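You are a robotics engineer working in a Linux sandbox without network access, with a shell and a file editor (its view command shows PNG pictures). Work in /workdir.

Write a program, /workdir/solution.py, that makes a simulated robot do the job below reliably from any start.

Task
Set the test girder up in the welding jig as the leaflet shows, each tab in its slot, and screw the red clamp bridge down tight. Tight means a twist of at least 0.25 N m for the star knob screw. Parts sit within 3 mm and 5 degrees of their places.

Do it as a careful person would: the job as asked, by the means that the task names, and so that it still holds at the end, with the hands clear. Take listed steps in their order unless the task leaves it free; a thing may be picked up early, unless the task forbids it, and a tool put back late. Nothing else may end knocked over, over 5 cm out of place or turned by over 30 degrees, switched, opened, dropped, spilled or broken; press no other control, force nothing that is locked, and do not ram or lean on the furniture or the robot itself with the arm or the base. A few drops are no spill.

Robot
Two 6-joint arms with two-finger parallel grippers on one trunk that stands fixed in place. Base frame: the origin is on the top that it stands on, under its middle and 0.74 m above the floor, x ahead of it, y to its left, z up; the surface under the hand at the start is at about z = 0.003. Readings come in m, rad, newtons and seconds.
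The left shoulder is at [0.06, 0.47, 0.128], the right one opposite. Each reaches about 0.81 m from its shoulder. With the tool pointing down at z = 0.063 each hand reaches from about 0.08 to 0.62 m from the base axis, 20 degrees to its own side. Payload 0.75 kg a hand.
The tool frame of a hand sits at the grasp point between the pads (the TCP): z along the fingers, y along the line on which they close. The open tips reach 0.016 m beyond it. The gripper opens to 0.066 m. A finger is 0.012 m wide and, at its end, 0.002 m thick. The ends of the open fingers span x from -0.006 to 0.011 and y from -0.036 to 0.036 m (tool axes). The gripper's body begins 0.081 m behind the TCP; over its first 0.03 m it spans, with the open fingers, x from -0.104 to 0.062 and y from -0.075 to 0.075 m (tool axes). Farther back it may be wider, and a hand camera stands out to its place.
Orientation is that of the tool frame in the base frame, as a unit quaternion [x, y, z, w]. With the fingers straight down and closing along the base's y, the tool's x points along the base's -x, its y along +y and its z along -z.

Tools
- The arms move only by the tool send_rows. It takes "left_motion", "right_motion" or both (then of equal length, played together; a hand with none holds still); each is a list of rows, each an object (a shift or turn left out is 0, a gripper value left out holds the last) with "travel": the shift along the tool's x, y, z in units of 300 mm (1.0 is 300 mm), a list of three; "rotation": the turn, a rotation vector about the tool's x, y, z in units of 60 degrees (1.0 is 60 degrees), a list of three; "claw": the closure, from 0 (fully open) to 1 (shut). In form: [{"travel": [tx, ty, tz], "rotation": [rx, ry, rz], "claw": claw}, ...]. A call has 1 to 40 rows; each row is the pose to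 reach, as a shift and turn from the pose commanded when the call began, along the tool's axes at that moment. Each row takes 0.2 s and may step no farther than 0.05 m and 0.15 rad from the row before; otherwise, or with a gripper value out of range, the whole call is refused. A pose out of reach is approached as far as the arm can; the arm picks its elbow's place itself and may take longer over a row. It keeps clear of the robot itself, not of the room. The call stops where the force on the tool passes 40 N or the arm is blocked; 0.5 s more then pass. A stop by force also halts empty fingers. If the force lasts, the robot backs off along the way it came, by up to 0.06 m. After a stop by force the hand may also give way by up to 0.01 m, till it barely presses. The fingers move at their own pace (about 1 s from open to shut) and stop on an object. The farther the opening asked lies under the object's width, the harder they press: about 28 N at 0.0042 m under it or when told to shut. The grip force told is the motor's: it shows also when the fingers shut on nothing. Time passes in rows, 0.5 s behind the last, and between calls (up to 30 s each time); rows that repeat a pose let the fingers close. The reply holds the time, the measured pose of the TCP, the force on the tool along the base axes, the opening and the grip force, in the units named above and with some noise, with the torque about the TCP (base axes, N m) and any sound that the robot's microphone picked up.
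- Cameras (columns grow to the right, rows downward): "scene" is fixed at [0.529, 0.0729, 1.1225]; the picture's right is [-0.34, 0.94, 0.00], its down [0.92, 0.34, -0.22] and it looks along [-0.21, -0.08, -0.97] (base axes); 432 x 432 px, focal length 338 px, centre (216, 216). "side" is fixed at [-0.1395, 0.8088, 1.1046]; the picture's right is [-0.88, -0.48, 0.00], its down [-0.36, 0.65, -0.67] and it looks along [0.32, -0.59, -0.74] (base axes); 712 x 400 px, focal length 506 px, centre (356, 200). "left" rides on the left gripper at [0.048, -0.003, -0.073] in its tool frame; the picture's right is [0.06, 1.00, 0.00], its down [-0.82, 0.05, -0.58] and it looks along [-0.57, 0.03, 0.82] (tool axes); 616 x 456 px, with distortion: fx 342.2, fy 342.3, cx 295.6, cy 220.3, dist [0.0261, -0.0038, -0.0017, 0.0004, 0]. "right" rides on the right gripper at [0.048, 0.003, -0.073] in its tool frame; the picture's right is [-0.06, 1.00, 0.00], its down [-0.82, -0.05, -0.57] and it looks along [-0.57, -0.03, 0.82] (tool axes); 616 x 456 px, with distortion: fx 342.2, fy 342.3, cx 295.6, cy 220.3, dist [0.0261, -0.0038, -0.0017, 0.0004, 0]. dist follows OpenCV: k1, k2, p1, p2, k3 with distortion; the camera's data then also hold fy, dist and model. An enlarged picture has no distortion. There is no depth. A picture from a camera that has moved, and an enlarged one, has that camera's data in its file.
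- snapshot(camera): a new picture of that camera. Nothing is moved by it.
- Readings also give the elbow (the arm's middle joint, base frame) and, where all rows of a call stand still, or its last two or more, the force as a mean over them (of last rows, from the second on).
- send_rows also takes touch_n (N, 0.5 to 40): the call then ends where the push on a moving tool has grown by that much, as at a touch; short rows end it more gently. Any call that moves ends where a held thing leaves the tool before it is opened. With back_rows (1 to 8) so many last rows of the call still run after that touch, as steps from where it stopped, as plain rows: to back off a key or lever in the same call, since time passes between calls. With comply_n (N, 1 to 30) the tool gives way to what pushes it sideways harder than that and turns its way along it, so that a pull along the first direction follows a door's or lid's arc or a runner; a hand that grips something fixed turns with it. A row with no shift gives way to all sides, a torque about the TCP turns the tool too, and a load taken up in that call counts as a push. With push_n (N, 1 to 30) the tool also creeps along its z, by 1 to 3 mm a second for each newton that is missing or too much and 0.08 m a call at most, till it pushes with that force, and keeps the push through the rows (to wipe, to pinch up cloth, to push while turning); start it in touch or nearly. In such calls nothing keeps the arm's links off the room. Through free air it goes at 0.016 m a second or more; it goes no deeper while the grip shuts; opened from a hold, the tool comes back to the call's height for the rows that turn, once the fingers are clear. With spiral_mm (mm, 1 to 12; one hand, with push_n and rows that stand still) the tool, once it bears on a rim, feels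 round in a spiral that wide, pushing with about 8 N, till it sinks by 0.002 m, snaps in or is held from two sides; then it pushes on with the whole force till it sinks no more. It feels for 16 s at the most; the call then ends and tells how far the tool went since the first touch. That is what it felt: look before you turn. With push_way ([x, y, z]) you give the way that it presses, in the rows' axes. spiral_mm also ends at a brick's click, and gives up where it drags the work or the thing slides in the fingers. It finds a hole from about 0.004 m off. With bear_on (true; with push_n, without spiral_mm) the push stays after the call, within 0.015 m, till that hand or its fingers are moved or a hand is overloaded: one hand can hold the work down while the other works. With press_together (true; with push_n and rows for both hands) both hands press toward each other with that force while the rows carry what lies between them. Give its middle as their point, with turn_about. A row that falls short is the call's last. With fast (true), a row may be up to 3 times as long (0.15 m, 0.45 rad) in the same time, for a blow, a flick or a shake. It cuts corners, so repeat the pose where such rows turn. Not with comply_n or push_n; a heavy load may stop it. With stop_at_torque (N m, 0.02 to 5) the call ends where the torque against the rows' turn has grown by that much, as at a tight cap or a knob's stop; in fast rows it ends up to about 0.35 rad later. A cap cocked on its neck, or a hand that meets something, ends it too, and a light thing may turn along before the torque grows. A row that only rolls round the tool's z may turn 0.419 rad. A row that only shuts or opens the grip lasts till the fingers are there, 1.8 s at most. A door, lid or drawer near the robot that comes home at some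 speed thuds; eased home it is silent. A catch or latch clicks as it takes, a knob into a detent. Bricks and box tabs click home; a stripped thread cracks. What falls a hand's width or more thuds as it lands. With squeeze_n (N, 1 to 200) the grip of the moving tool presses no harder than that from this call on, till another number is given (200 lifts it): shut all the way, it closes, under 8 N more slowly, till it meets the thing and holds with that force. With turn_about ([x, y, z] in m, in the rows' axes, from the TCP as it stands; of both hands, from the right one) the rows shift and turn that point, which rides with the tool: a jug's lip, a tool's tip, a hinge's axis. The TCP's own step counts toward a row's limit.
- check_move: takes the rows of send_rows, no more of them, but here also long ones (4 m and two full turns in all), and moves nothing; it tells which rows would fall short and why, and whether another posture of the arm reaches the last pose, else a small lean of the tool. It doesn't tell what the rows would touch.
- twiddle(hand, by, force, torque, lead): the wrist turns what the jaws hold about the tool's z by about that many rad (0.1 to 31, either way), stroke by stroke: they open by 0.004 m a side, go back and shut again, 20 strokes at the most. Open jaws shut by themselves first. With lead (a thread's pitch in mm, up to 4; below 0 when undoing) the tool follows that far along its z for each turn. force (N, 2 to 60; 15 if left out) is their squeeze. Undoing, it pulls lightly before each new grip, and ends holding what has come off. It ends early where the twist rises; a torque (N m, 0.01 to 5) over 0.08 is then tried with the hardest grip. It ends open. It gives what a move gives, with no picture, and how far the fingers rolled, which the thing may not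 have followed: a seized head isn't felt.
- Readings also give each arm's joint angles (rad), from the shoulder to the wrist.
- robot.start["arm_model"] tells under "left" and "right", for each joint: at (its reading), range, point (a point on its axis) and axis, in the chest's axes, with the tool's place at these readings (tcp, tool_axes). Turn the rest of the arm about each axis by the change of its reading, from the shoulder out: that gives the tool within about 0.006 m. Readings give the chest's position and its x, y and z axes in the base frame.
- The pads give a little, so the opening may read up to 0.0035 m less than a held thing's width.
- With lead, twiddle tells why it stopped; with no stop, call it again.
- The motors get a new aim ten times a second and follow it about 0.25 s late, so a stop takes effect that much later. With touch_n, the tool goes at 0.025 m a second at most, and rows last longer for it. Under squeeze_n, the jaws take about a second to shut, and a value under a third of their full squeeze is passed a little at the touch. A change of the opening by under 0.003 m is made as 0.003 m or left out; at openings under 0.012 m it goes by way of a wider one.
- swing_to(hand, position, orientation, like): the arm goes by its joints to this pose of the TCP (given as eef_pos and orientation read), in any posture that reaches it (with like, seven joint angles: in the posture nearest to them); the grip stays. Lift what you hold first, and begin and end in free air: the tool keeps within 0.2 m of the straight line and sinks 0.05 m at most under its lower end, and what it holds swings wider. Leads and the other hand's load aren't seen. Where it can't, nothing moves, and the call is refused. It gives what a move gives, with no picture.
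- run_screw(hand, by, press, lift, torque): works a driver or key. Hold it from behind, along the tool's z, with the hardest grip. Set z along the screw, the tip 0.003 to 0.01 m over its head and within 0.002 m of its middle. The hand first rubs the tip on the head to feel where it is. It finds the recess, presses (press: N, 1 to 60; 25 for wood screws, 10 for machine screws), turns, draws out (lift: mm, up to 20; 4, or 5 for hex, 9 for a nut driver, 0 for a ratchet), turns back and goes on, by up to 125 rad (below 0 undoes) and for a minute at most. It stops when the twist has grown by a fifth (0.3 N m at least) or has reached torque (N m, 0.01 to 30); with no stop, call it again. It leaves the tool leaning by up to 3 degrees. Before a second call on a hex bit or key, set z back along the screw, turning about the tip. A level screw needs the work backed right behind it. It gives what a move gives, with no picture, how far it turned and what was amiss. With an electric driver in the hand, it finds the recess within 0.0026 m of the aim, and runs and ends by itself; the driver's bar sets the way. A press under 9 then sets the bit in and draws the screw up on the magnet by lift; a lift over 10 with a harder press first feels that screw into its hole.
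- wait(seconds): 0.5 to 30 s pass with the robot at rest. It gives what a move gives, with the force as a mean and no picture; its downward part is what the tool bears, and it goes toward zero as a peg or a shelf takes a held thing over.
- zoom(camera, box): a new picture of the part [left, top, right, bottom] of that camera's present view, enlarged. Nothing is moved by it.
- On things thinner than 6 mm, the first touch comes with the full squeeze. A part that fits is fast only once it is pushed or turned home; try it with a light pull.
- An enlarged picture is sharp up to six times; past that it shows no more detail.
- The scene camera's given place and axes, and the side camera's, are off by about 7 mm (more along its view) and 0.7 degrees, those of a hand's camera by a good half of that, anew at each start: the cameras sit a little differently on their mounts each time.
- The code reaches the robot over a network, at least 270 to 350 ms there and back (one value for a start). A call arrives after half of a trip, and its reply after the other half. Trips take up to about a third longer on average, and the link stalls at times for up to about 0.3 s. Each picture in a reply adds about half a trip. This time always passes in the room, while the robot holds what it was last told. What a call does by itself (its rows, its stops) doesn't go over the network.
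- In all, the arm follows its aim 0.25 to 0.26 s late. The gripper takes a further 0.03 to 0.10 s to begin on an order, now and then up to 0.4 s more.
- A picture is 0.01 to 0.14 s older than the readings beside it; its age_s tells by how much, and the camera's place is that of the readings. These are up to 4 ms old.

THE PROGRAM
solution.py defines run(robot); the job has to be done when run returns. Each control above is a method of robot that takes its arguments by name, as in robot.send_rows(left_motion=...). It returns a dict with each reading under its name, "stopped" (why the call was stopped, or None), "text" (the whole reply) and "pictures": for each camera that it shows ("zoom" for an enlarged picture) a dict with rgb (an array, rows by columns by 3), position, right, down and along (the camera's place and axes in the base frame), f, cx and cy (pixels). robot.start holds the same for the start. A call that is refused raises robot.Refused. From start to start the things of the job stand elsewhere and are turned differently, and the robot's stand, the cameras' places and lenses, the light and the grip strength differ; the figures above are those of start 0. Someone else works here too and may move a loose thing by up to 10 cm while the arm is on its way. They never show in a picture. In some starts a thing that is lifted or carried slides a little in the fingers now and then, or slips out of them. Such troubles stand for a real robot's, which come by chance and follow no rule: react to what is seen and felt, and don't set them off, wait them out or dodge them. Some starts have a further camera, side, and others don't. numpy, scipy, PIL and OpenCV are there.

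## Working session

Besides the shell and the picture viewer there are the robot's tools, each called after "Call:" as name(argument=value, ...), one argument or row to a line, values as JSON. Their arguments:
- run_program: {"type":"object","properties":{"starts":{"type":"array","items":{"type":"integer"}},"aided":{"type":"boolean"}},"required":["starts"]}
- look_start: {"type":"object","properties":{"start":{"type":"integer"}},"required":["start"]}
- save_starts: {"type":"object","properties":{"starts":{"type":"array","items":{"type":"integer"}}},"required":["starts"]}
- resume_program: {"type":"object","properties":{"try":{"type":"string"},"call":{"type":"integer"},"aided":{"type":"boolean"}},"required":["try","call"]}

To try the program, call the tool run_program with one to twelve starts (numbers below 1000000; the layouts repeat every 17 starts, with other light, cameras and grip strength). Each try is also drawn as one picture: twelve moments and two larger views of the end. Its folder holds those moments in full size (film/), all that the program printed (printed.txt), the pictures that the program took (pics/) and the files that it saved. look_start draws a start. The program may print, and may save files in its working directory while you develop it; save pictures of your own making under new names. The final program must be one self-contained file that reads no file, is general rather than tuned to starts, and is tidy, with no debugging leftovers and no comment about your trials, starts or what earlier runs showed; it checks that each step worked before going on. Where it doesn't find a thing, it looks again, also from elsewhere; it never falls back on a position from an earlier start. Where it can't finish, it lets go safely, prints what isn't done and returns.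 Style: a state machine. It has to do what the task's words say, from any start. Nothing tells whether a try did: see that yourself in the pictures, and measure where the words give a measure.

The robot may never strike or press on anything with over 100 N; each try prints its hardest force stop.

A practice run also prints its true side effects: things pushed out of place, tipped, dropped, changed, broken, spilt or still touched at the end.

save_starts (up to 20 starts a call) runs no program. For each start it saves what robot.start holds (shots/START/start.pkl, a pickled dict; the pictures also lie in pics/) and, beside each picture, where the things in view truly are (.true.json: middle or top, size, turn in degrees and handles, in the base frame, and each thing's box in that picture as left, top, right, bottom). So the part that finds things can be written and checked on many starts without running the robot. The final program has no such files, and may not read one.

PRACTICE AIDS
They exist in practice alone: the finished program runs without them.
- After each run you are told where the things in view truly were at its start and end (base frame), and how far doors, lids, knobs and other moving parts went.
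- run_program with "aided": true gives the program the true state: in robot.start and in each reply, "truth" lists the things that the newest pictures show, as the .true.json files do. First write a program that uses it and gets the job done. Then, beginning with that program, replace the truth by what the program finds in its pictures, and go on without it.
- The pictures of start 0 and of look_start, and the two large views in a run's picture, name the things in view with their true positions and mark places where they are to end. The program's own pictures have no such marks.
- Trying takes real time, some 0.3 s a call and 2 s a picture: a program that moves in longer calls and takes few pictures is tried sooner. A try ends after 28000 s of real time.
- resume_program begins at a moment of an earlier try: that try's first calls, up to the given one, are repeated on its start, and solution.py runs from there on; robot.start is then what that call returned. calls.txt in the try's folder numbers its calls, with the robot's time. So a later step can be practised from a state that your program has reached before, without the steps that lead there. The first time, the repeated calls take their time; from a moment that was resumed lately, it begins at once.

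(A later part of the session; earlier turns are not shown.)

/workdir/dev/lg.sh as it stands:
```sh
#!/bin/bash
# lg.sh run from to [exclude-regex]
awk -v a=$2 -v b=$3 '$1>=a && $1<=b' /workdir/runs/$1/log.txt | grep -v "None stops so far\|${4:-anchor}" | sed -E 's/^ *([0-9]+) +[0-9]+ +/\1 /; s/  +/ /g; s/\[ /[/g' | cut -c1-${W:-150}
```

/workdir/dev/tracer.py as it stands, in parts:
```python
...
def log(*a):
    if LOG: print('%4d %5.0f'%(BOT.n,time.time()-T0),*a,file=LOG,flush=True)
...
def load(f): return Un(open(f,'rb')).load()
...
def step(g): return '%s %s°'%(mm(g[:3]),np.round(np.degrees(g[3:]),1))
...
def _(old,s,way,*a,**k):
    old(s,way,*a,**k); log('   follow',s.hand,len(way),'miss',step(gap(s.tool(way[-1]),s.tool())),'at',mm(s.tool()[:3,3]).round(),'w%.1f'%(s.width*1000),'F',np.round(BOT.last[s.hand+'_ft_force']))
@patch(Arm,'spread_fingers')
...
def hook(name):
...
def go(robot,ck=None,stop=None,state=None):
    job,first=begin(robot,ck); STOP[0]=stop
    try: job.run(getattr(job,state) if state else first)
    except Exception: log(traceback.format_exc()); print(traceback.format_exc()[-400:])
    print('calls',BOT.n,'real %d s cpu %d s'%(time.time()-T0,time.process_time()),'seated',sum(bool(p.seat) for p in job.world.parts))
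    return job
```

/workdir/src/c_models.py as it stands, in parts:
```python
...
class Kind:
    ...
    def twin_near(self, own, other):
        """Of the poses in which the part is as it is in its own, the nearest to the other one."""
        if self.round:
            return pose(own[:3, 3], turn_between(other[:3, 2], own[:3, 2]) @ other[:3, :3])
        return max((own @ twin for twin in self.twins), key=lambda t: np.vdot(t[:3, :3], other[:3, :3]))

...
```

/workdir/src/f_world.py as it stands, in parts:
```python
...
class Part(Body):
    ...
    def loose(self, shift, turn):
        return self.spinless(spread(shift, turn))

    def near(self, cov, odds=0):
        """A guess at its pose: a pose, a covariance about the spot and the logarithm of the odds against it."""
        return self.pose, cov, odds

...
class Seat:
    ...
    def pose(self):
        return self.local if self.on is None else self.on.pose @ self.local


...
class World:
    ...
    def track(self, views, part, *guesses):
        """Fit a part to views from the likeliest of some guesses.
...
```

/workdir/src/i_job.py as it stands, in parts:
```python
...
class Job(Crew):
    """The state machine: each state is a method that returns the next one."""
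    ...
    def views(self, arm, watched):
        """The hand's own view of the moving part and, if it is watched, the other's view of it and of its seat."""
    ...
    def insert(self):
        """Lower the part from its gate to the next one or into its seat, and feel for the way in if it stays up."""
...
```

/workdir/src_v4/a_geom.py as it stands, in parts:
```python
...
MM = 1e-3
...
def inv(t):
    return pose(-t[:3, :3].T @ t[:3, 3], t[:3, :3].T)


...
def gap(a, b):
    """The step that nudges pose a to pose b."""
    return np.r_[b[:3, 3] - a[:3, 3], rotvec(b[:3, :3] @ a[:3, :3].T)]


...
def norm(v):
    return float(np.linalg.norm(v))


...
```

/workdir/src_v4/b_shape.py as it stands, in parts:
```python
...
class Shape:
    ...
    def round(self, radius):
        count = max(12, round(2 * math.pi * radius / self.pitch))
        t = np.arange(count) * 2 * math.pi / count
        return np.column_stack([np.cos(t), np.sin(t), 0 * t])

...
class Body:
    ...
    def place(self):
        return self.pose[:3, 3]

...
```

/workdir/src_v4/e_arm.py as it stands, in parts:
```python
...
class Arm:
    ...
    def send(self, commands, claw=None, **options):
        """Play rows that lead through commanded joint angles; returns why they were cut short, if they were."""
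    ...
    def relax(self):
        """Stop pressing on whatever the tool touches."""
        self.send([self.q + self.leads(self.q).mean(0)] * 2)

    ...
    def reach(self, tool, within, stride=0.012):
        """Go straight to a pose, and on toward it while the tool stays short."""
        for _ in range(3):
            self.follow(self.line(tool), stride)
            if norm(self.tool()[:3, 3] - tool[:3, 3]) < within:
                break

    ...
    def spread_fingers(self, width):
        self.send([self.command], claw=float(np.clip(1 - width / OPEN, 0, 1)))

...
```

View /tmp/s.png

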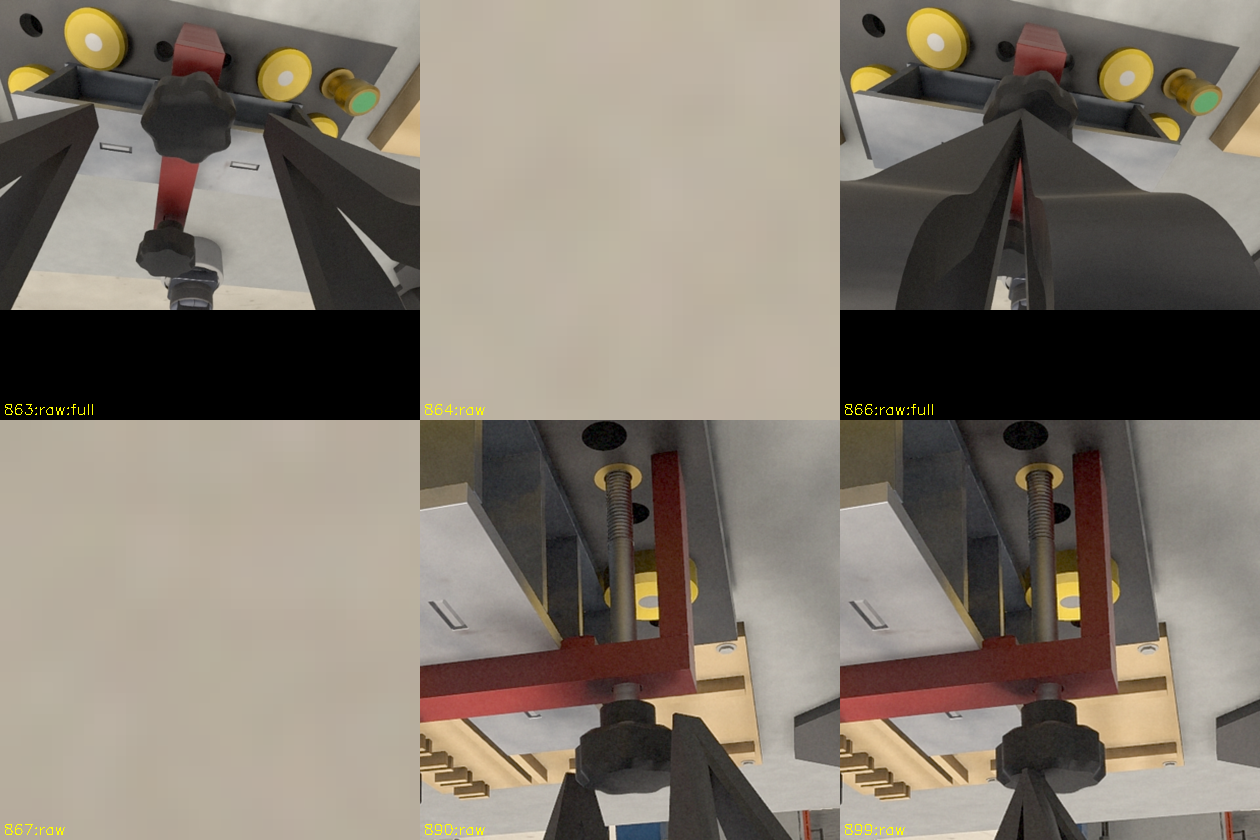

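View /workdir/runs/019_start58/film.png

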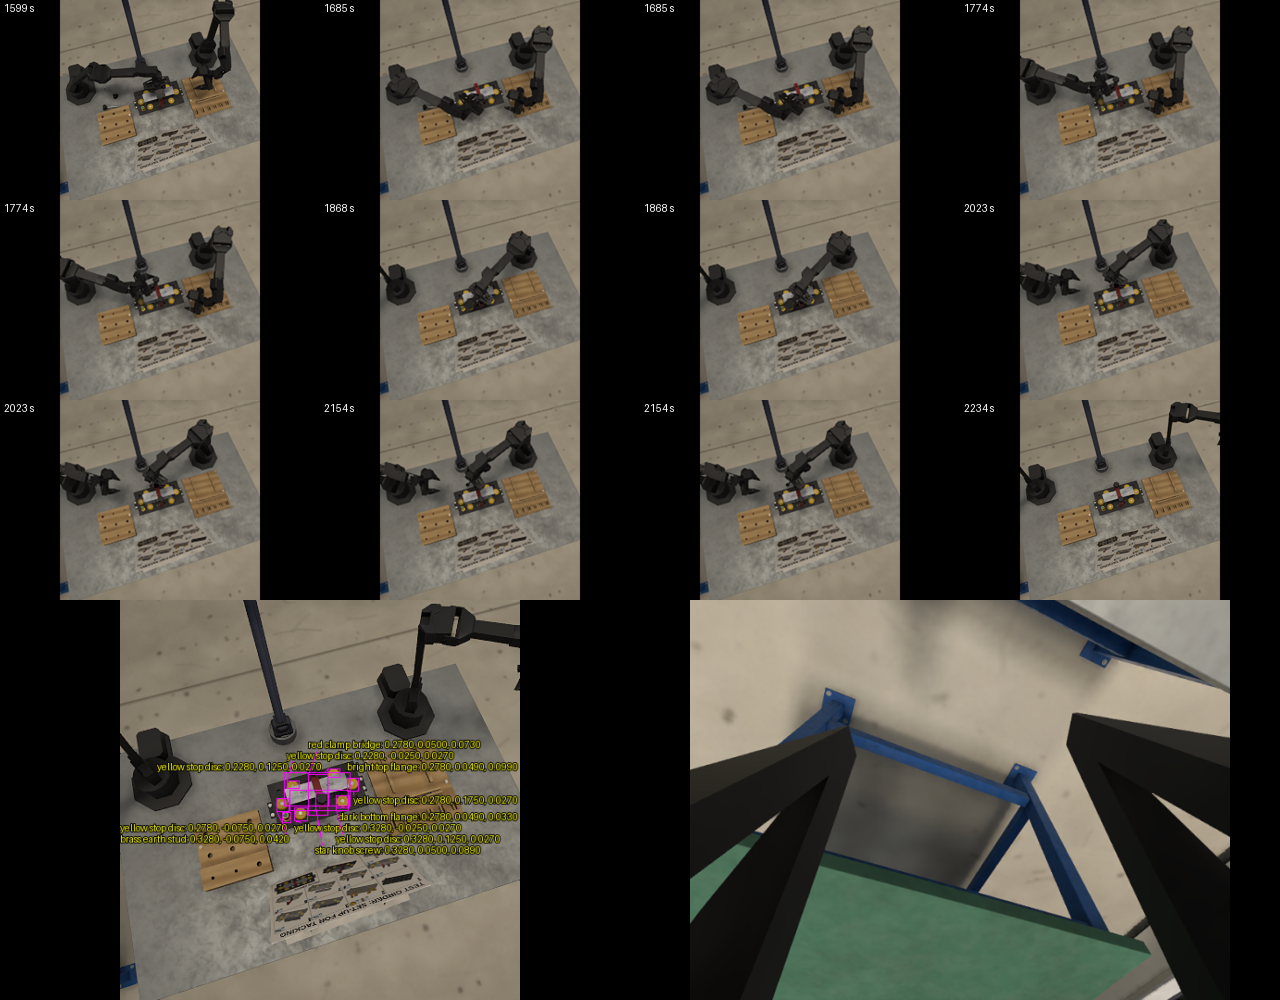

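```bash
cd /workdir; python - <<'E'
import pickle,numpy as np
d=pickle.load(open('/workdir/shots/3/start.pkl','rb'))
print(np.round(d['arm_model']['left']['range'],3).tolist()); print(d['text'][-900:])
E
cat > dev/exp1.py <<'E'
import tracer; from tracer import *
def rep(arm,tag,t0):
    r=tracer.BOT.last; h=arm.hand
    log('   ',tag,'q5 %.3f cmd %.3f'%(arm.q[5],arm.command[5]),'d',step(gap(t0,arm.tool()))[:22],'w%.1f'%(arm.width*1000),'g%.1f'%r[h+'_grasp_force'],'F',np.round(r[h+'_ft_force']),'T',np.round(r[h+'_torque'],3),r['stopped'] or '')
def roll(arm,by,n=None,**o):
    n=n or int(abs(by)/0.4)+1
    e=np.eye(6)[5]
    return arm.send([arm.command+e*by*k/n for k in range(1,n+1)],**o)
def turn(s):
    part,pick=s.move.part,s.move.pick; arm=pick.arm; t0=arm.tool()
    first=not s.tight
    rep(arm,'start',t0)
    def rollto(a):
        while abs(arm.command[5]-a)>1e-3: roll(arm,np.clip(a-arm.command[5],-2.8,2.8))
    rollto(-2.7); rep(arm,'back',t0)
    for k in range(10):
        arm.spread_fingers(0); rep(arm,'shut',t0)
        cut=None
        for j in range(6 if k==0 else 2):
            cut=roll(arm,5.39/(6 if k==0 else 2),stop_at_torque=0.35); rep(arm,'roll',t0)
            if cut: break
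        if cut:
            for j in range(6):
                roll(arm,0.04,2); rep(arm,'creep',t0)
                if abs(tracer.BOT.last[arm.hand+'_torque'][2])>0.6: break
            arm.relax()
        arm.spread_fingers(0.052); rep(arm,'open',t0)
        rollto(-2.7); rep(arm,'back',t0)
        s.world.track(s.views(arm,True),part,part.near(part.loose((0.3,0.3,2),0.3)))
        if cut and part.place[2]<JIG_TOP+86.5*MM: break
        tool=part.twin_near(arm.tool()@inv(KNOB.tool))@KNOB.tool
        if norm(tool[:3,3]-arm.tool()[:3,3])>2*MM: arm.reach(tool,2*MM)
    s.tight.append(part)
    arm.reach(arm.tool()@pose(-Z*pick.back),10*MM)
    s.move=None
    return s.choose
Job.turn=turn; tracer.hook('turn')
E
cat > solution.py <<'E'
import sys; sys.path.insert(0,'/workdir/dev'); import tracer, exp1
def run(robot): tracer.go(robot, ck='/workdir/runs/019_start58/ck/0850_choose.pkl', stop=lambda job,name: job.setbacks>2)
E
sed -n '845,853p' runs/019_start58/calls.txt; head -3 runs/019_start58/calls.txt; wc -l runs/019_start58/calls.txt
```

```text
[[-3.054, 3.054], [-1.815, 1.222], [0.0, 0.0], [0.035, 3.107], [-3.054, 3.054], [-1.833, 2.199], [-3.054, 3.054]]
time: 0.0
left_eef_pos: [0.2931, 0.2992, 0.3504]
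left_orientation: [0.001, 1.0, 0.003, -0.002]
left_ft_force: [0.3, 0.6, -0.5]
left_torque: [0.03, 0.04, -0.01]
left_gripper_width: 0.0661
left_grasp_force: 0.2
left_joint angles: [0.634, -0.15, 0.0, 1.323, 0.0, 1.977, 0.632]
left_elbow: [0.0712, 0.462, 0.4341]
right_eef_pos: [0.3962, -0.4696, 0.2045]
right_orientation: [-0.002, 1.0, -0.001, -0.005]
right_ft_force: [0.4, 0.7, 0.1]
right_torque: [0.02, 0.0, 0.0]
right_gripper_width: 0.0661
right_grasp_force: 0.2
right_joint angles: [0.002, -0.066, 0.0, 1.728, -0.002, 1.491, -0.003]
right_elbow: [0.099, -0.47, 0.4311]
chest position: [-0.0, -0.0, 0.1278]
chest axes: [[1.0, 0.0, 0.0], [0.0, 1.0, 0.0], [0.0, 0.0, 1.0]]
845 1833.5 s zoom
846 1836.0 s send_rows
847 1837.2 s send_rows
848 1839.5 s send_rows
849 1839.9 s snapshot
850 1840.5 s zoom
851 1847.7 s send_rows
852 1848.9 s send_rows
853 1855.1 s send_rows
1 4.0 s send_rows
2 10.7 s send_rows
3 11.1 s snapshot
904 runs/019_start58/calls.txt
```

Call:
resume_program(
  try="019_start58",
  call=850,
  aided=true,
)

```text
start 58: the program ran to its end; ended at 2234 s after 217 calls; force stops 0; side effects: none; picture: runs/020_start58/film.png
truly, at the start (base frame, m): dark bottom flange middle [0.226, 0.385, 0.023], turned -90.0 degrees; bright top flange middle [0.316, 0.385, 0.023], turned -90.0 degrees; long web plate middle [0.385, 0.385, 0.04], turned -90.0 degrees; narrow stiffener middle [0.452, 0.497, 0.037], turned -90.0 degrees; narrow stiffener middle [0.452, 0.452, 0.037], turned -90.0 degrees; narrow stiffener middle [0.452, 0.407, 0.037], turned -90.0 degrees; narrow stiffener middle [0.452, 0.362, 0.037], turned -90.0 degrees; girder end plate middle [0.452, 0.317, 0.037], turned -90.0 degrees; girder end plate middle [0.452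, 0.272, 0.037], turned -90.0 degrees; yellow stop disc middle [0.092, -0.21, 0.017], turned 105.0 degrees; yellow stop disc middle [0.628, -0.272, 0.017], turned 99.0 degrees; yellow stop disc middle [0.39, -0.083, 0.017], turned -135.0 degrees; yellow stop disc middle [0.558, -0.293, 0.017], turned 29.0 degrees; yellow stop disc middle [0.419, -0.007, 0.017], turned 177.0 degrees; yellow stop disc middle [0.224, -0.467, 0.017], turned -23.0 degrees; brass earth stud middle [0.452, -0.199, 0.058], turned -90.0 degrees
truly, at the end (base frame, m): dark bottom flange middle [0.278, 0.049, 0.033], turned -90.0 degrees; bright top flange middle [0.278, 0.049, 0.099], turned -90.0 degrees; long web plate middle [0.278, 0.049, 0.066], turned -90.0 degrees; narrow stiffener middle [0.262, 0.021, 0.063], turned -90.0 degrees; narrow stiffener middle [0.262, 0.077, 0.063], turned 90.0 degrees; girder end plate middle [0.277, -0.047, 0.063], turned -90.0 degrees; girder end plate middle [0.278, 0.145, 0.063], turned -90.0 degrees; yellow stop disc middle [0.278, 0.175, 0.027], turned 31.0 degrees; yellow stop disc middle [0.228, 0.125, 0.027], turned -157.0 degrees; yellow stop disc middle [0.328, -0.025, 0.027], turned -106.0 degrees; yellow stop disc middle [0.278, -0.075, 0.027], turned 73.0 degrees; yellow stop disc middle [0.328, 0.125, 0.027], turned 176.0 degrees; yellow stop disc middle [0.228, -0.025, 0.027], turned -23.0 degrees; brass earth stud middle [0.328, -0.075, 0.042], turned -62.0 degrees; red clamp bridge middle [0.278, 0.05, 0.073], turned 90.0 degrees; star knob screw middle [0.328, 0.05, 0.08], turned -49.0 degrees
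The girder is set up and clamped.
calls 1067 real 542 s cpu 11 s seated 19
```

```bash
cd /workdir; W=170 dev/lg.sh 020_start58 0 9999 "anchor\|claw" | head -90
```

```text
850 == choose 
850 == tighten 
851 follow right 2 miss [-0.8 -0.4 -0.5] [-0.3 0.2 -0. ]° at [239. -75. 180.] w56.2 F [4. 10. 2.]
853 follow right 1 miss [-0.8 -0.4 1.7] [0.2 -0.1 0. ]° at [193. -719. 249.] w65.9 F [1. 0. -7.]
854 follow left 2 miss [0.4 -2.1 3. ] [-0.5 0.1 -0. ]° at [318. 57. 204.] w65.9 F [-10. 16. -7.]
857 follow left 3 miss [-0.5 0.3 -1.3] [0.3 0.1 -0.1]° at [318. 59. 175.] w55.9 F [11. -17. 4.]
860 advance left 3 short 0.8 miss [-0.9 -0.1 0.8] [-0.2 -0.2 -0. ]° w55.9 F [3. -5. -2.]
860 == turn 
860 start q5 -0.035 cmd -0.037 d [0. 0. 0.] [0. 0. 0.]° w55.9 g0.1 F [3. -5. -2.] T [-0.17 -0.08 0.03] 
861 back q5 -2.688 cmd -2.700 d [-1.9 0.9 -0.8] [-0. w55.9 g0.1 F [7. -9. 0.] T [0.02 0.07 -0.02] 
862 shut q5 -2.701 cmd -2.700 d [-0.2 1.3 -0.5] [-0. w38.9 g30.5 F [6. -9. -0.] T [-0.09 -0.15 0.02] 
863 call send_rows {'stop_at_torque': 0.35} None 
863 roll q5 -1.818 cmd -1.802 d [1.4 1.3 -0.7] [-0. w38.9 g30.4 F [2. -0. -10.] T [0.25 0.39 0.06] 
864 call send_rows {'stop_at_torque': 0.35} None 
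864 roll q5 -0.917 cmd -0.903 d [2.3 -0. -0.8] [-1. w38.9 g30.6 F [9. -11. -1.] T [-0.23 0.17 0.03] 
865 call send_rows {'stop_at_torque': 0.35} None 
865 roll q5 -0.020 cmd -0.005 d [1.6 -1.3 -0.9] [-0.9 w38.9 g30.3 F [1. -2. -8.] T [-0.68 -0.03 0.05] 
866 call send_rows {'stop_at_torque': 0.35} None 
866 roll q5 0.880 cmd 0.893 d [0.3 -1.9 -0.9] [-0. w38.9 g30.9 F [5. -8. -5.] T [-0.38 0.34 0.05] 
867 call send_rows {'stop_at_torque': 0.35} None 
867 roll q5 1.778 cmd 1.792 d [-0.9 -1. -0.9] [0 w38.9 g31.0 F [8. -12. -0.] T [-0.53 0.03 0.07] 
868 call send_rows {'stop_at_torque': 0.35} None 
868 roll q5 2.679 cmd 2.690 d [-1.2 0.4 -1.3] [0 w38.9 g30.6 F [8. -10. -0.] T [-0.61 0.32 0.07] 
869 open q5 2.690 cmd 2.690 d [-1.1 0.6 -1.1] [0 w51.8 g0.0 F [6. -9. -1.] T [-0.24 -0.09 0.05] 
871 back q5 -2.686 cmd -2.700 d [-2.3 1.5 0.7] [-0. w51.8 g0.1 F [0. -1. -4.] T [-0.11 -0.11 -0.01] 
873 track l+r star knob screw True g0 m39 s0.66 a49 st2.9 [0.5 -0.5 -3.4] [-0.1 0.1 18.1]° at [318.7 58.5 141.6] 
874 follow left 1 miss [0.8 -1.7 0.4] [-0.2 -0.3 0.5]° at [320. 57. 153.] w51.8 F [-9. 14. -4.]
875 shut q5 -2.683 cmd -2.680 d [0.8 -3.7 -3.5] [-0. w38.5 g30.8 F [-9. 11. -0.] T [-0.2 -0.09 0.08] 
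876 call send_rows {'stop_at_torque': 0.35} None 
876 roll q5 0.002 cmd 0.015 d [0.7 2.3 -4.4] [1.3 w38.5 g30.7 F [-7. 12. 7.] T [0.73 0.06 0. ] 
877 call send_rows {'stop_at_torque': 0.35} None 
877 roll q5 2.703 cmd 2.710 d [3.4 -2.8 -5.2] [0 w38.5 g30.7 F [-7. 10. 0.] T [0.15 0.07 0.03] 
878 open q5 2.705 cmd 2.710 d [3.4 -2.9 -5.2] [0 w52.5 g0.1 F [-4. 8. -2.] T [0.29 0.09 -0.02] 
880 back q5 -2.686 cmd -2.700 d [4.5 -2.6 -5.7] [-0. w52.5 g0.0 F [-5. 8. -2.] T [-0.09 -0.14 0.01] 
882 track l+r star knob screw True g0 m40 s0.65 a48 st0.9 [-0.1 -0.1 -1.3] [-0.1 0.1 3.5]° at [318.6 58.5 140.3] 
883 follow left 1 miss [-0.4 1.8 -0.9] [0.3 0.1 0.2]° at [318. 60. 150.] w52.5 F [11. -17. 3.]
884 follow left 1 miss [0.1 -1.5 0.8] [-0.2 -0.2 0. ]° at [319. 57. 152.] w52.5 F [-7. 11. -2.]
885 shut q5 -2.690 cmd -2.684 d [1.2 -3. -4.5] [-0. w38.5 g31.1 F [-6. 10. 0.] T [-0.26 -0.07 0.03] 
886 call send_rows {'stop_at_torque': 0.35} None 
886 roll q5 -0.007 cmd 0.011 d [0.7 1.2 -5.4] [0.7 w38.5 g31.1 F [-9. 15. 3.] T [0.26 -0.4 0.05] 
887 call send_rows {'stop_at_torque': 0.35} None 
887 roll q5 2.693 cmd 2.706 d [2.7 -2.3 -6. ] [0 w38.5 g31.3 F [-1. 2. 0.] T [0.71 -0.14 0.01] 
888 open q5 2.705 cmd 2.706 d [1.7 -3. -5.9] [-0 w52.5 g0.1 F [-2. 4. -1.] T [0.03 -0.06 0.03] 
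890 back q5 -2.686 cmd -2.700 d [2.1 -3.5 -5.4] [-0. w52.5 g0.1 F [0. -0. 2.] T [0.09 0.09 0.01] 
892 track l+r star knob screw True g0 m43 s0.65 a50 st0.7 [0. -0.1 -1.2] [-0.1 0. 1. ]° at [318.7 58.4 139. ] 
893 follow left 1 miss [-0.8 1.5 -0.4] [0.5 0.1 -0.2]° at [318. 60. 150.] w52.5 F [6. -12. -1.]
894 shut q5 -2.684 cmd -2.683 d [1. 1.5 -7.2] [0. w38.9 g30.8 F [6. -10. 0.] T [0.1 0.27 -0.02] 
895 call send_rows {'stop_at_torque': 0.35} None 
895 roll q5 -0.005 cmd 0.012 d [2.8 -2.2 -7.4] [-0.7 w38.9 g30.5 F [13. -21. -0.] T [0.11 0.34 0. ] 
896 call send_rows {'stop_at_torque': 0.35} None 
896 roll q5 2.698 cmd 2.707 d [-0.5 0.4 -8.1] [-0 w38.9 g30.9 F [7. -10. 0.] T [-0.12 0.41 0.03] 
897 open q5 2.702 cmd 2.707 d [-0.6 1.1 -8. ] [-0 w51.8 g0.1 F [6. -8. -3.] T [-0.28 -0.11 0.05] 
899 back q5 -2.689 cmd -2.700 d [-0.4 1.6 -6.1] [0. w51.8 g0.0 F [5. -9. 0.] T [0.09 -0.07 0.03] 
901 track l+r star knob screw True g0 m46 s0.68 a51 st0.7 [0. -0. -1.2] [-0.1 -0. 1.1]° at [318.7 58.4 137.8] 
902 follow left 1 miss [-0.6 1.2 -0.6] [0.4 0.2 0.4]° at [318. 60. 148.] w51.8 F [-3. 4. 2.]
903 shut q5 -2.685 cmd -2.684 d [1.1 0.1 -9. ] [0. w38.5 g30.8 F [1. -2. 8.] T [0.35 -0.02 0.04] 
904 call send_rows {'stop_at_torque': 0.35} None 
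904 roll q5 -0.003 cmd 0.011 d [2.1 -1.7 -9.7] [-0.5 w38.5 g31.2 F [4. -7. 12.] T [0.55 0.17 0.02] 
905 call send_rows {'stop_at_torque': 0.35} None 
905 roll q5 2.693 cmd 2.706 d [0.5 -0.4 -10.7] [w38.5 g30.7 F [-3. 1. 4.] T [0.31 -0.21 0.1 ] 
906 open q5 2.702 cmd 2.706 d [1.5 -0.5 -12.3] [w52.5 g0.0 F [3. -6. 3.] T [0.22 0.21 0. ] 
908 back q5 -2.689 cmd -2.700 d [2.6 0.9 -14.4] [w52.5 g0.1 F [-4. 5. -1.] T [-0.25 -0.1 0.04] 
910 track l+r star knob screw True g0 m39 s0.63 a49 st1.0 [-0.2 0.1 -1.4] [-0.1 0. 0.5]° at [318.5 58.5 136.4] 
911 follow left 1 miss [0.8 -0.4 -0.2] [-0. -0. 0.1]° at [319. 58. 147.] w52.5 F [0. -0. -6.]
912 shut q5 -2.693 cmd -2.692 d [0.8 -1.2 -9.3] [0. w38.5 g31.3 F [-5. 8. -12.] T [-0.55 -0.1 -0.01] 
913 call send_rows {'stop_at_torque': 0.35} None 
913 roll q5 -0.013 cmd 0.003 d [1. 0.2 -9.5] [0.1 w38.5 g30.4 F [6. -9. -1.] T [0.46 0.21 0.02] 
914 call send_rows {'stop_at_torque': 0.35} None 
914 roll q5 2.681 cmd 2.698 d [1.4 -1. -9.6] [-0 w38.5 g30.9 F [1. -2. -7.] T [0.24 0.12 0.11] 
915 open q5 2.698 cmd 2.698 d [0.8 -2. -8.5] [-0 w51.4 g0.0 F [2. -5. -4.] T [0. -0.06 0.01] 
917 back q5 -2.689 cmd -2.700 d [1. -1.2 -4.1] [-0. w51.4 g0.1 F [1. -1. -5.] T [-0.13 -0.16 -0.04] 
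919 track l+r star knob screw True g0 m46 s0.68 a51 st0.8 [0.1 -0. -1.4] [-0.1 0. 0.4]° at [318.6 58.5 135.1] 
920 follow left 1 miss [2.4 -0.6 -1. ] [-0.1 -0.3 -0.1]° at [321. 58. 145.] w51.4 F [-3. 4. 1.]
921 follow left 1 miss [0.5 0.5 -1.6] [0.3 0. -0.1]° at [319. 59. 144.] w51.4 F [9. -12. 0.]
922 shut q5 -2.684 cmd -2.689 d [0.7 0.3 -12.2] [w38.9 g31.5 F [11. -17. 1.] T [0.41 0.08 -0.03] 
923 call send_rows {'stop_at_torque': 0.35} None 
923 roll q5 -0.012 cmd 0.006 d [1.7 -1.4 -12.6] [- w38.9 g30.9 F [7. -9. -4.] T [-0.53 0.18 0.09] 
924 call send_rows {'stop_at_torque': 0.35} None 
924 roll q5 2.683 cmd 2.701 d [0.1 -0.5 -12.9] [w38.9 g30.8 F [4. -5. -5.] T [-0.55 0.31 0.08] 
925 open q5 2.696 cmd 2.701 d [-0.6 0.6 -12.5] [w51.8 g0.0 F [3. -3. -4.] T [-0.27 -0.11 0.01] 
927 back q5 -2.691 cmd -2.700 d [-0.1 0.9 -10.6] [w51.8 g0.0 F [7. -10. -0.] T [0.1 0.04 -0.05] 
929 track l+r star knob screw True g0 m46 s0.68 a52 st0.7 [0.1 -0.1 -1.1] [-0.1 -0. 0.7]° at [318.7 58.5 133.9] 
930 follow left 1 miss [0.4 1.4 -0.7] [-0.2 0.1 -0. ]° at [319. 60. 144.] w51.8 F [1. -3. 5.]
931 shut q5 -2.685 cmd -2.686 d [1. 0.3 -13.2] [w38.5 g31.0 F [-4. 6. 2.] T [-0.3 -0.02 0.03] 
932 call send_rows {'stop_at_torque': 0.35} stopped in row 5 (left hand): the torque grew by the amount asked; the commanded pose is now the measured one stopped in row 5
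932 roll q5 -1.723 cmd -1.723 d [5. 2.2 -13.6] [- w38.5 g31.4 F [1. -0. 1.] T [-0.53 -0.57 -0.11] stopped in row 5 (left hand): the torque grew by the amount asked; the c
933 creep q5 -1.767 cmd -1.683 d [4.8 2.4 -13.6] [- w38.5 g30.7 F [-7. 12. -8.] T [-0.44 -0.33 0.21] 
934 creep q5 -1.735 cmd -1.643 d [4.9 2.3 -13.6] [- w38.5 g31.1 F [3. -4. 1.] T [0.63 0.36 0.19] 
935 creep q5 -1.697 cmd -1.603 d [5. 2.2 -13.6] [- w38.5 g30.3 F [4. -4. 2.] T [0.56 0.61 0.19] 
936 creep q5 -1.662 cmd -1.563 d [5.1 1.9 -13.6] [- w38.5 g30.8 F [7. -7. 6.] T [0.57 0.53 0.27] 
```

```bash
cd /workdir; W=150 dev/lg.sh 020_start58 936 9999 "anchor\|claw\|call send\| back \| shut \|follow" | awk '!/roll/ || /stopped/' | head -70;  W=150 dev/lg.sh 020_start58 1045 9999 "anchor\|claw\|call send\|track" | grep -v creep | head -14
```

```text
936 creep q5 -1.662 cmd -1.563 d [5.1 1.9 -13.6] [- w38.5 g30.8 F [7. -7. 6.] T [0.57 0.53 0.27] 
937 creep q5 -1.623 cmd -1.523 d [5.3 1.8 -13.6] [- w38.5 g30.9 F [7. -9. 8.] T [0.59 0.44 0.36] 
938 creep q5 -1.590 cmd -1.483 d [5.4 1.7 -13.6] [- w38.5 g30.9 F [8. -11. 10.] T [0.59 0.39 0.47] 
940 open q5 -1.662 cmd -1.590 d [4.7 1.2 -13.2] [- w51.4 g0.1 F [2. -2. -4.] T [0.27 0.09 0.01] 
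943 track l+r star knob screw True g0 m46 s0.68 a52 st1.4 [-0.3 0.2 -0.2] [0. 0.1 15.6]° at [318.3 58.6 133.7] 
945 == choose 
945 == tighten 
954 advance left 3 short -1.6 miss [-1.2 -0.4 -1.6] [0.1 0.1 0.8]° w55.5 F [1. -4. 5.]
954 == turn 
954 start q5 0.014 cmd 0.098 d [0. 0. 0.] [0. 0. 0.]° w55.5 g0.0 F [1. -4. 5.] T [0.28 0.14 0.05] 
963 open q5 2.611 cmd 2.690 d [-0.5 0.9 -2.2] [-0 w51.4 g0.0 F [-4. 8. -2.] T [-0.33 -0.07 0.01] 
967 track l+r star knob screw False g0 m-116 s0.04 a8 st1.3 at [218. 59.4 145. ] ERR [-100.8 -1. 11.6] tilt 0/0
974 open q5 2.616 cmd 2.697 d [2.3 -3.7 2.8] [-0 w52.2 g0.1 F [-5. 13. -4.] T [-0.26 -0.05 0.01] 
978 track l+r star knob screw False g0 m-112 s0.05 a9 st0.8 at [218. 59.4 145. ] ERR [-100.8 -1. 11.6] tilt 0/0
985 open q5 2.602 cmd 2.687 d [0.5 -1.1 5.3] [0 w52.2 g0.0 F [3. -9. -0.] T [0.15 -0.02 0. ] 
989 track l+r star knob screw False g0 m-113 s0.04 a8 st1.5 at [218. 59.4 145. ] ERR [-100.8 -1. 11.6] tilt 0/0
996 open q5 2.616 cmd 2.698 d [0.6 -1.6 7.2] [-0 w52.5 g0.1 F [3. -8. 1.] T [0.21 0.07 0.02] 
1000 track l+r star knob screw False g0 m-113 s0.04 a7 st1.2 at [218. 59.4 145. ] ERR [-100.8 -1. 11.6] tilt 0/0
1006 open q5 2.614 cmd 2.696 d [0.4 -2.1 1. ] [-0 w52.5 g0.1 F [-2. 6. 0.] T [0.24 0.03 -0.03] 
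1010 track l+r star knob screw False g0 m-113 s0.05 a10 st0.7 at [218. 59.4 145. ] ERR [-100.8 -1. 11.6] tilt 0/0
1017 open q5 2.616 cmd 2.698 d [-1.3 -1.7 0.2] [-0 w51.4 g0.0 F [-0. 3. 1.] T [0.13 0.08 -0.01] 
1021 track l+r star knob screw False g0 m-115 s0.05 a9 st0.9 at [218. 59.4 145. ] ERR [-100.8 -1. 11.6] tilt 0/0
1026 open q5 2.612 cmd 2.696 d [-0.2 1.6 3.4] [0 w52.5 g0.0 F [1. -4. -2.] T [-0.02 -0.06 0.04] 
1030 track l+r star knob screw False g0 m-114 s0.04 a8 st0.8 at [218. 59.4 145. ] ERR [-100.8 -1. 11.6] tilt 0/0
1037 open q5 2.616 cmd 2.699 d [-0.4 -0.5 4.1] [0 w52.2 g0.0 F [4. -9. -0.] T [0.06 0.01 -0.04] 
1041 track l+r star knob screw False g0 m-112 s0.04 a8 st0.8 at [218. 59.4 145. ] ERR [-100.8 -1. 11.6] tilt 0/0
1048 open q5 2.617 cmd 2.698 d [0.1 -1.6 -0. ] [-0 w52.5 g0.1 F [-0. 2. 0.] T [-0.2 -0.03 0.03] 
1052 track l+r star knob screw False g0 m-115 s0.04 a9 st0.7 at [218. 59.4 145. ] ERR [-100.8 -1. 11.6] tilt 0/0
1057 open q5 2.607 cmd 2.695 d [-1.1 -2. 5.6] [-0 w52.2 g0.0 F [3. -9. -0.] T [0.07 0.02 0.01] 
1061 track l+r star knob screw False g0 m-114 s0.04 a7 st0.8 at [218. 59.4 145. ] ERR [-100.8 -1. 11.6] tilt 0/0
1065 == choose 
1065 == tighten 
1065 == finish 
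1045 shut q5 -2.772 cmd -2.692 d [0.3 -1.3 2.1] [0. w0.0 g24.3 F [-2. 6. 1.] T [0.04 0.07 -0.01] 
1046 roll q5 -0.089 cmd 0.003 d [0.6 -1.4 0.7] [0.2 w0.0 g24.0 F [-2. 6. 0.] T [0.17 0.11 0.01] 
1047 roll q5 2.601 cmd 2.698 d [0.2 -2. 0.2] [-0 w0.0 g24.2 F [-2. 3. -1.] T [-0.26 -0.04 0.06] 
1048 open q5 2.617 cmd 2.698 d [0.1 -1.6 -0. ] [-0 w52.5 g0.1 F [-0. 2. 0.] T [-0.2 -0.03 0.03] 
1050 back q5 -2.769 cmd -2.700 d [1.2 -0.4 -0.8] [0. w52.5 g0.0 F [-1. 4. -1.] T [0.07 0.11 0.02] 
1053 follow left 1 miss [-0.6 -1.3 0.1] [0.2 -0. 0.4]° at [217. 58. 156.] w52.5 F [2. -6. -4.]
1054 shut q5 -2.776 cmd -2.695 d [1.2 -2. 4.5] [-0. w0.0 g23.7 F [3. -10. -1.] T [-0.11 -0.12 0.02] 
1055 roll q5 -0.091 cmd -0.000 d [0.5 -3. 5. ] [-0.9 w0.0 g23.4 F [6. -14. 2.] T [0.18 0.01 -0.01] 
1056 roll q5 2.600 cmd 2.695 d [-1. -2.1 5.4] [-0 w0.0 g23.7 F [3. -10. -1.] T [0.07 0. 0.04] 
1057 open q5 2.607 cmd 2.695 d [-1.1 -2. 5.6] [-0 w52.2 g0.0 F [3. -9. -0.] T [0.07 0.02 0.01] 
1059 back q5 -2.770 cmd -2.700 d [-0.4 -0.8 6.5] [-0. w52.2 g0.1 F [0. -3. -4.] T [-0.01 0. 0.01] 
1062 follow left 1 miss [-1.8 -2. 1.9] [-0.3 0. 0.5]° at [216. 57. 158.] w52.2 F [-3. 5. -1.]
1063 follow left 1 miss [-1.6 -2. 1.7] [-0.2 0. 0.6]° at [216. 57. 158.] w52.2 F [-2. 5. -0.]
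1064 follow left 1 miss [-0.7 -1.7 3. ] [-0. -0.3 0.8]° at [217. 58. 159.] w52.2 F [3. -9. -0.]
```

```bash
cd /workdir; W=150 dev/lg.sh 020_start58 943 968 "claw\|call send" ; python dev/show.py 020_start58 3 420 942:raw:full 949:anchor:all:full 966:all:full 967:all:full 872:raw:full 873:raw:full
```

```text
943 track l+r star knob screw True g0 m46 s0.68 a52 st1.4 [-0.3 0.2 -0.2] [0. 0.1 15.6]° at [318.3 58.6 133.7] 
944 follow left 2 miss [-0.5 -1.5 13. ] [-1.8 -0.8 3.7]° at [320. 59. 202.] w51.4 F [-11. 15. -7.]
945 follow left 1 miss [-0.5 -1.8 6.1] [-0.9 -0.2 1.8]° at [320. 58. 196.] w51.4 F [0. 1. 3.]
945 == choose 
945 == tighten 
946 follow right 1 miss [1.3 -0.7 2.1] [0.4 0.3 -0.1]° at [181. -158. 212.] w65.9 F [5. 6. 4.]
947 follow left 1 miss [-0.6 -11.1 5.6] [-0.9 -0.6 0.5]° at [217. 48. 206.] w51.4 F [5. -15. 2.]
949 anchor left jig OK s0.71 a286 st1.5 [0.4 0.7 -0.2] [0. 0.1 -0. ]°
950 follow left 3 miss [-2.4 0.8 -5.8] [0.7 0.7 1.5]° at [216. 60. 170.] w55.5 F [1. -4. 4.]
951 follow left 3 miss [-1. -0.9 -0.8] [0.2 0.1 0.7]° at [217. 58. 175.] w55.5 F [1. 1. 4.]
954 advance left 3 short -1.6 miss [-1.2 -0.4 -1.6] [0.1 0.1 0.8]° w55.5 F [1. -4. 5.]
954 == turn 
954 start q5 0.014 cmd 0.098 d [0. 0. 0.] [0. 0. 0.]° w55.5 g0.0 F [1. -4. 5.] T [0.28 0.14 0.05] 
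955 back q5 -2.766 cmd -2.700 d [-0.7 1. -0.7] [0. w55.5 g0.1 F [1. -3. 4.] T [0.23 0.03 -0.02] 
956 shut q5 -2.776 cmd -2.700 d [-0.5 0.7 -1.2] [0. w0.0 g24.5 F [0. -1. 3.] T [0.26 0.13 0.04] 
957 roll q5 -1.888 cmd -1.802 d [0.2 1.3 -1.5] [0. w0.0 g24.3 F [-3. 5. 0.] T [-0.25 -0.01 0.04] 
958 roll q5 -0.985 cmd -0.903 d [0.8 0.9 -1.7] [0.3 w0.0 g24.1 F [-0. -1. 2.] T [-0.06 -0.06 0.03] 
959 roll q5 -0.093 cmd -0.005 d [-0.1 1.1 -2.1] [0.4 w0.0 g24.2 F [-4. 12. -4.] T [-0.27 -0.05 0.05] 
960 roll q5 0.801 cmd 0.893 d [-0.2 0.5 -2. ] [0. w0.0 g24.5 F [-1. 1. 1.] T [0.12 0.01 -0.04] 
961 roll q5 1.703 cmd 1.792 d [-0.2 0.3 -2. ] [0. w0.0 g24.5 F [1. -2. 2.] T [0.25 0.17 -0.03] 
962 roll q5 2.601 cmd 2.690 d [-0.4 0.9 -2.2] [-0 w0.0 g23.8 F [-1. 2. 1.] T [0.12 -0.01 0.02] 
963 open q5 2.611 cmd 2.690 d [-0.5 0.9 -2.2] [-0 w51.4 g0.0 F [-4. 8. -2.] T [-0.33 -0.07 0.01] 
965 back q5 -2.764 cmd -2.700 d [-0.4 1.7 -3.1] [0. w51.4 g0.0 F [-3. 7. -2.] T [-0.05 -0.06 0.01] 
966 anchor left jig OK s0.68 a195 st1.2 [-0.1 -0.3 0.5] [-0. -0. 0.1]°
967 anchor right jig OK s0.65 a430 st1.2 [-0.1 0.1 0.3] [0. 0.2 0. ]°
967 track l+r star knob screw False g0 m-116 s0.04 a8 st1.3 at [218. 59.4 145. ] ERR [-100.8 -1. 11.6] tilt 0/0
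968 follow left 1 miss [0.5 -4.3 9.3] [-1.5 -0.8 0.2]° at [218. 55. 165.] w51.4 F [2. -6. -2.]
```

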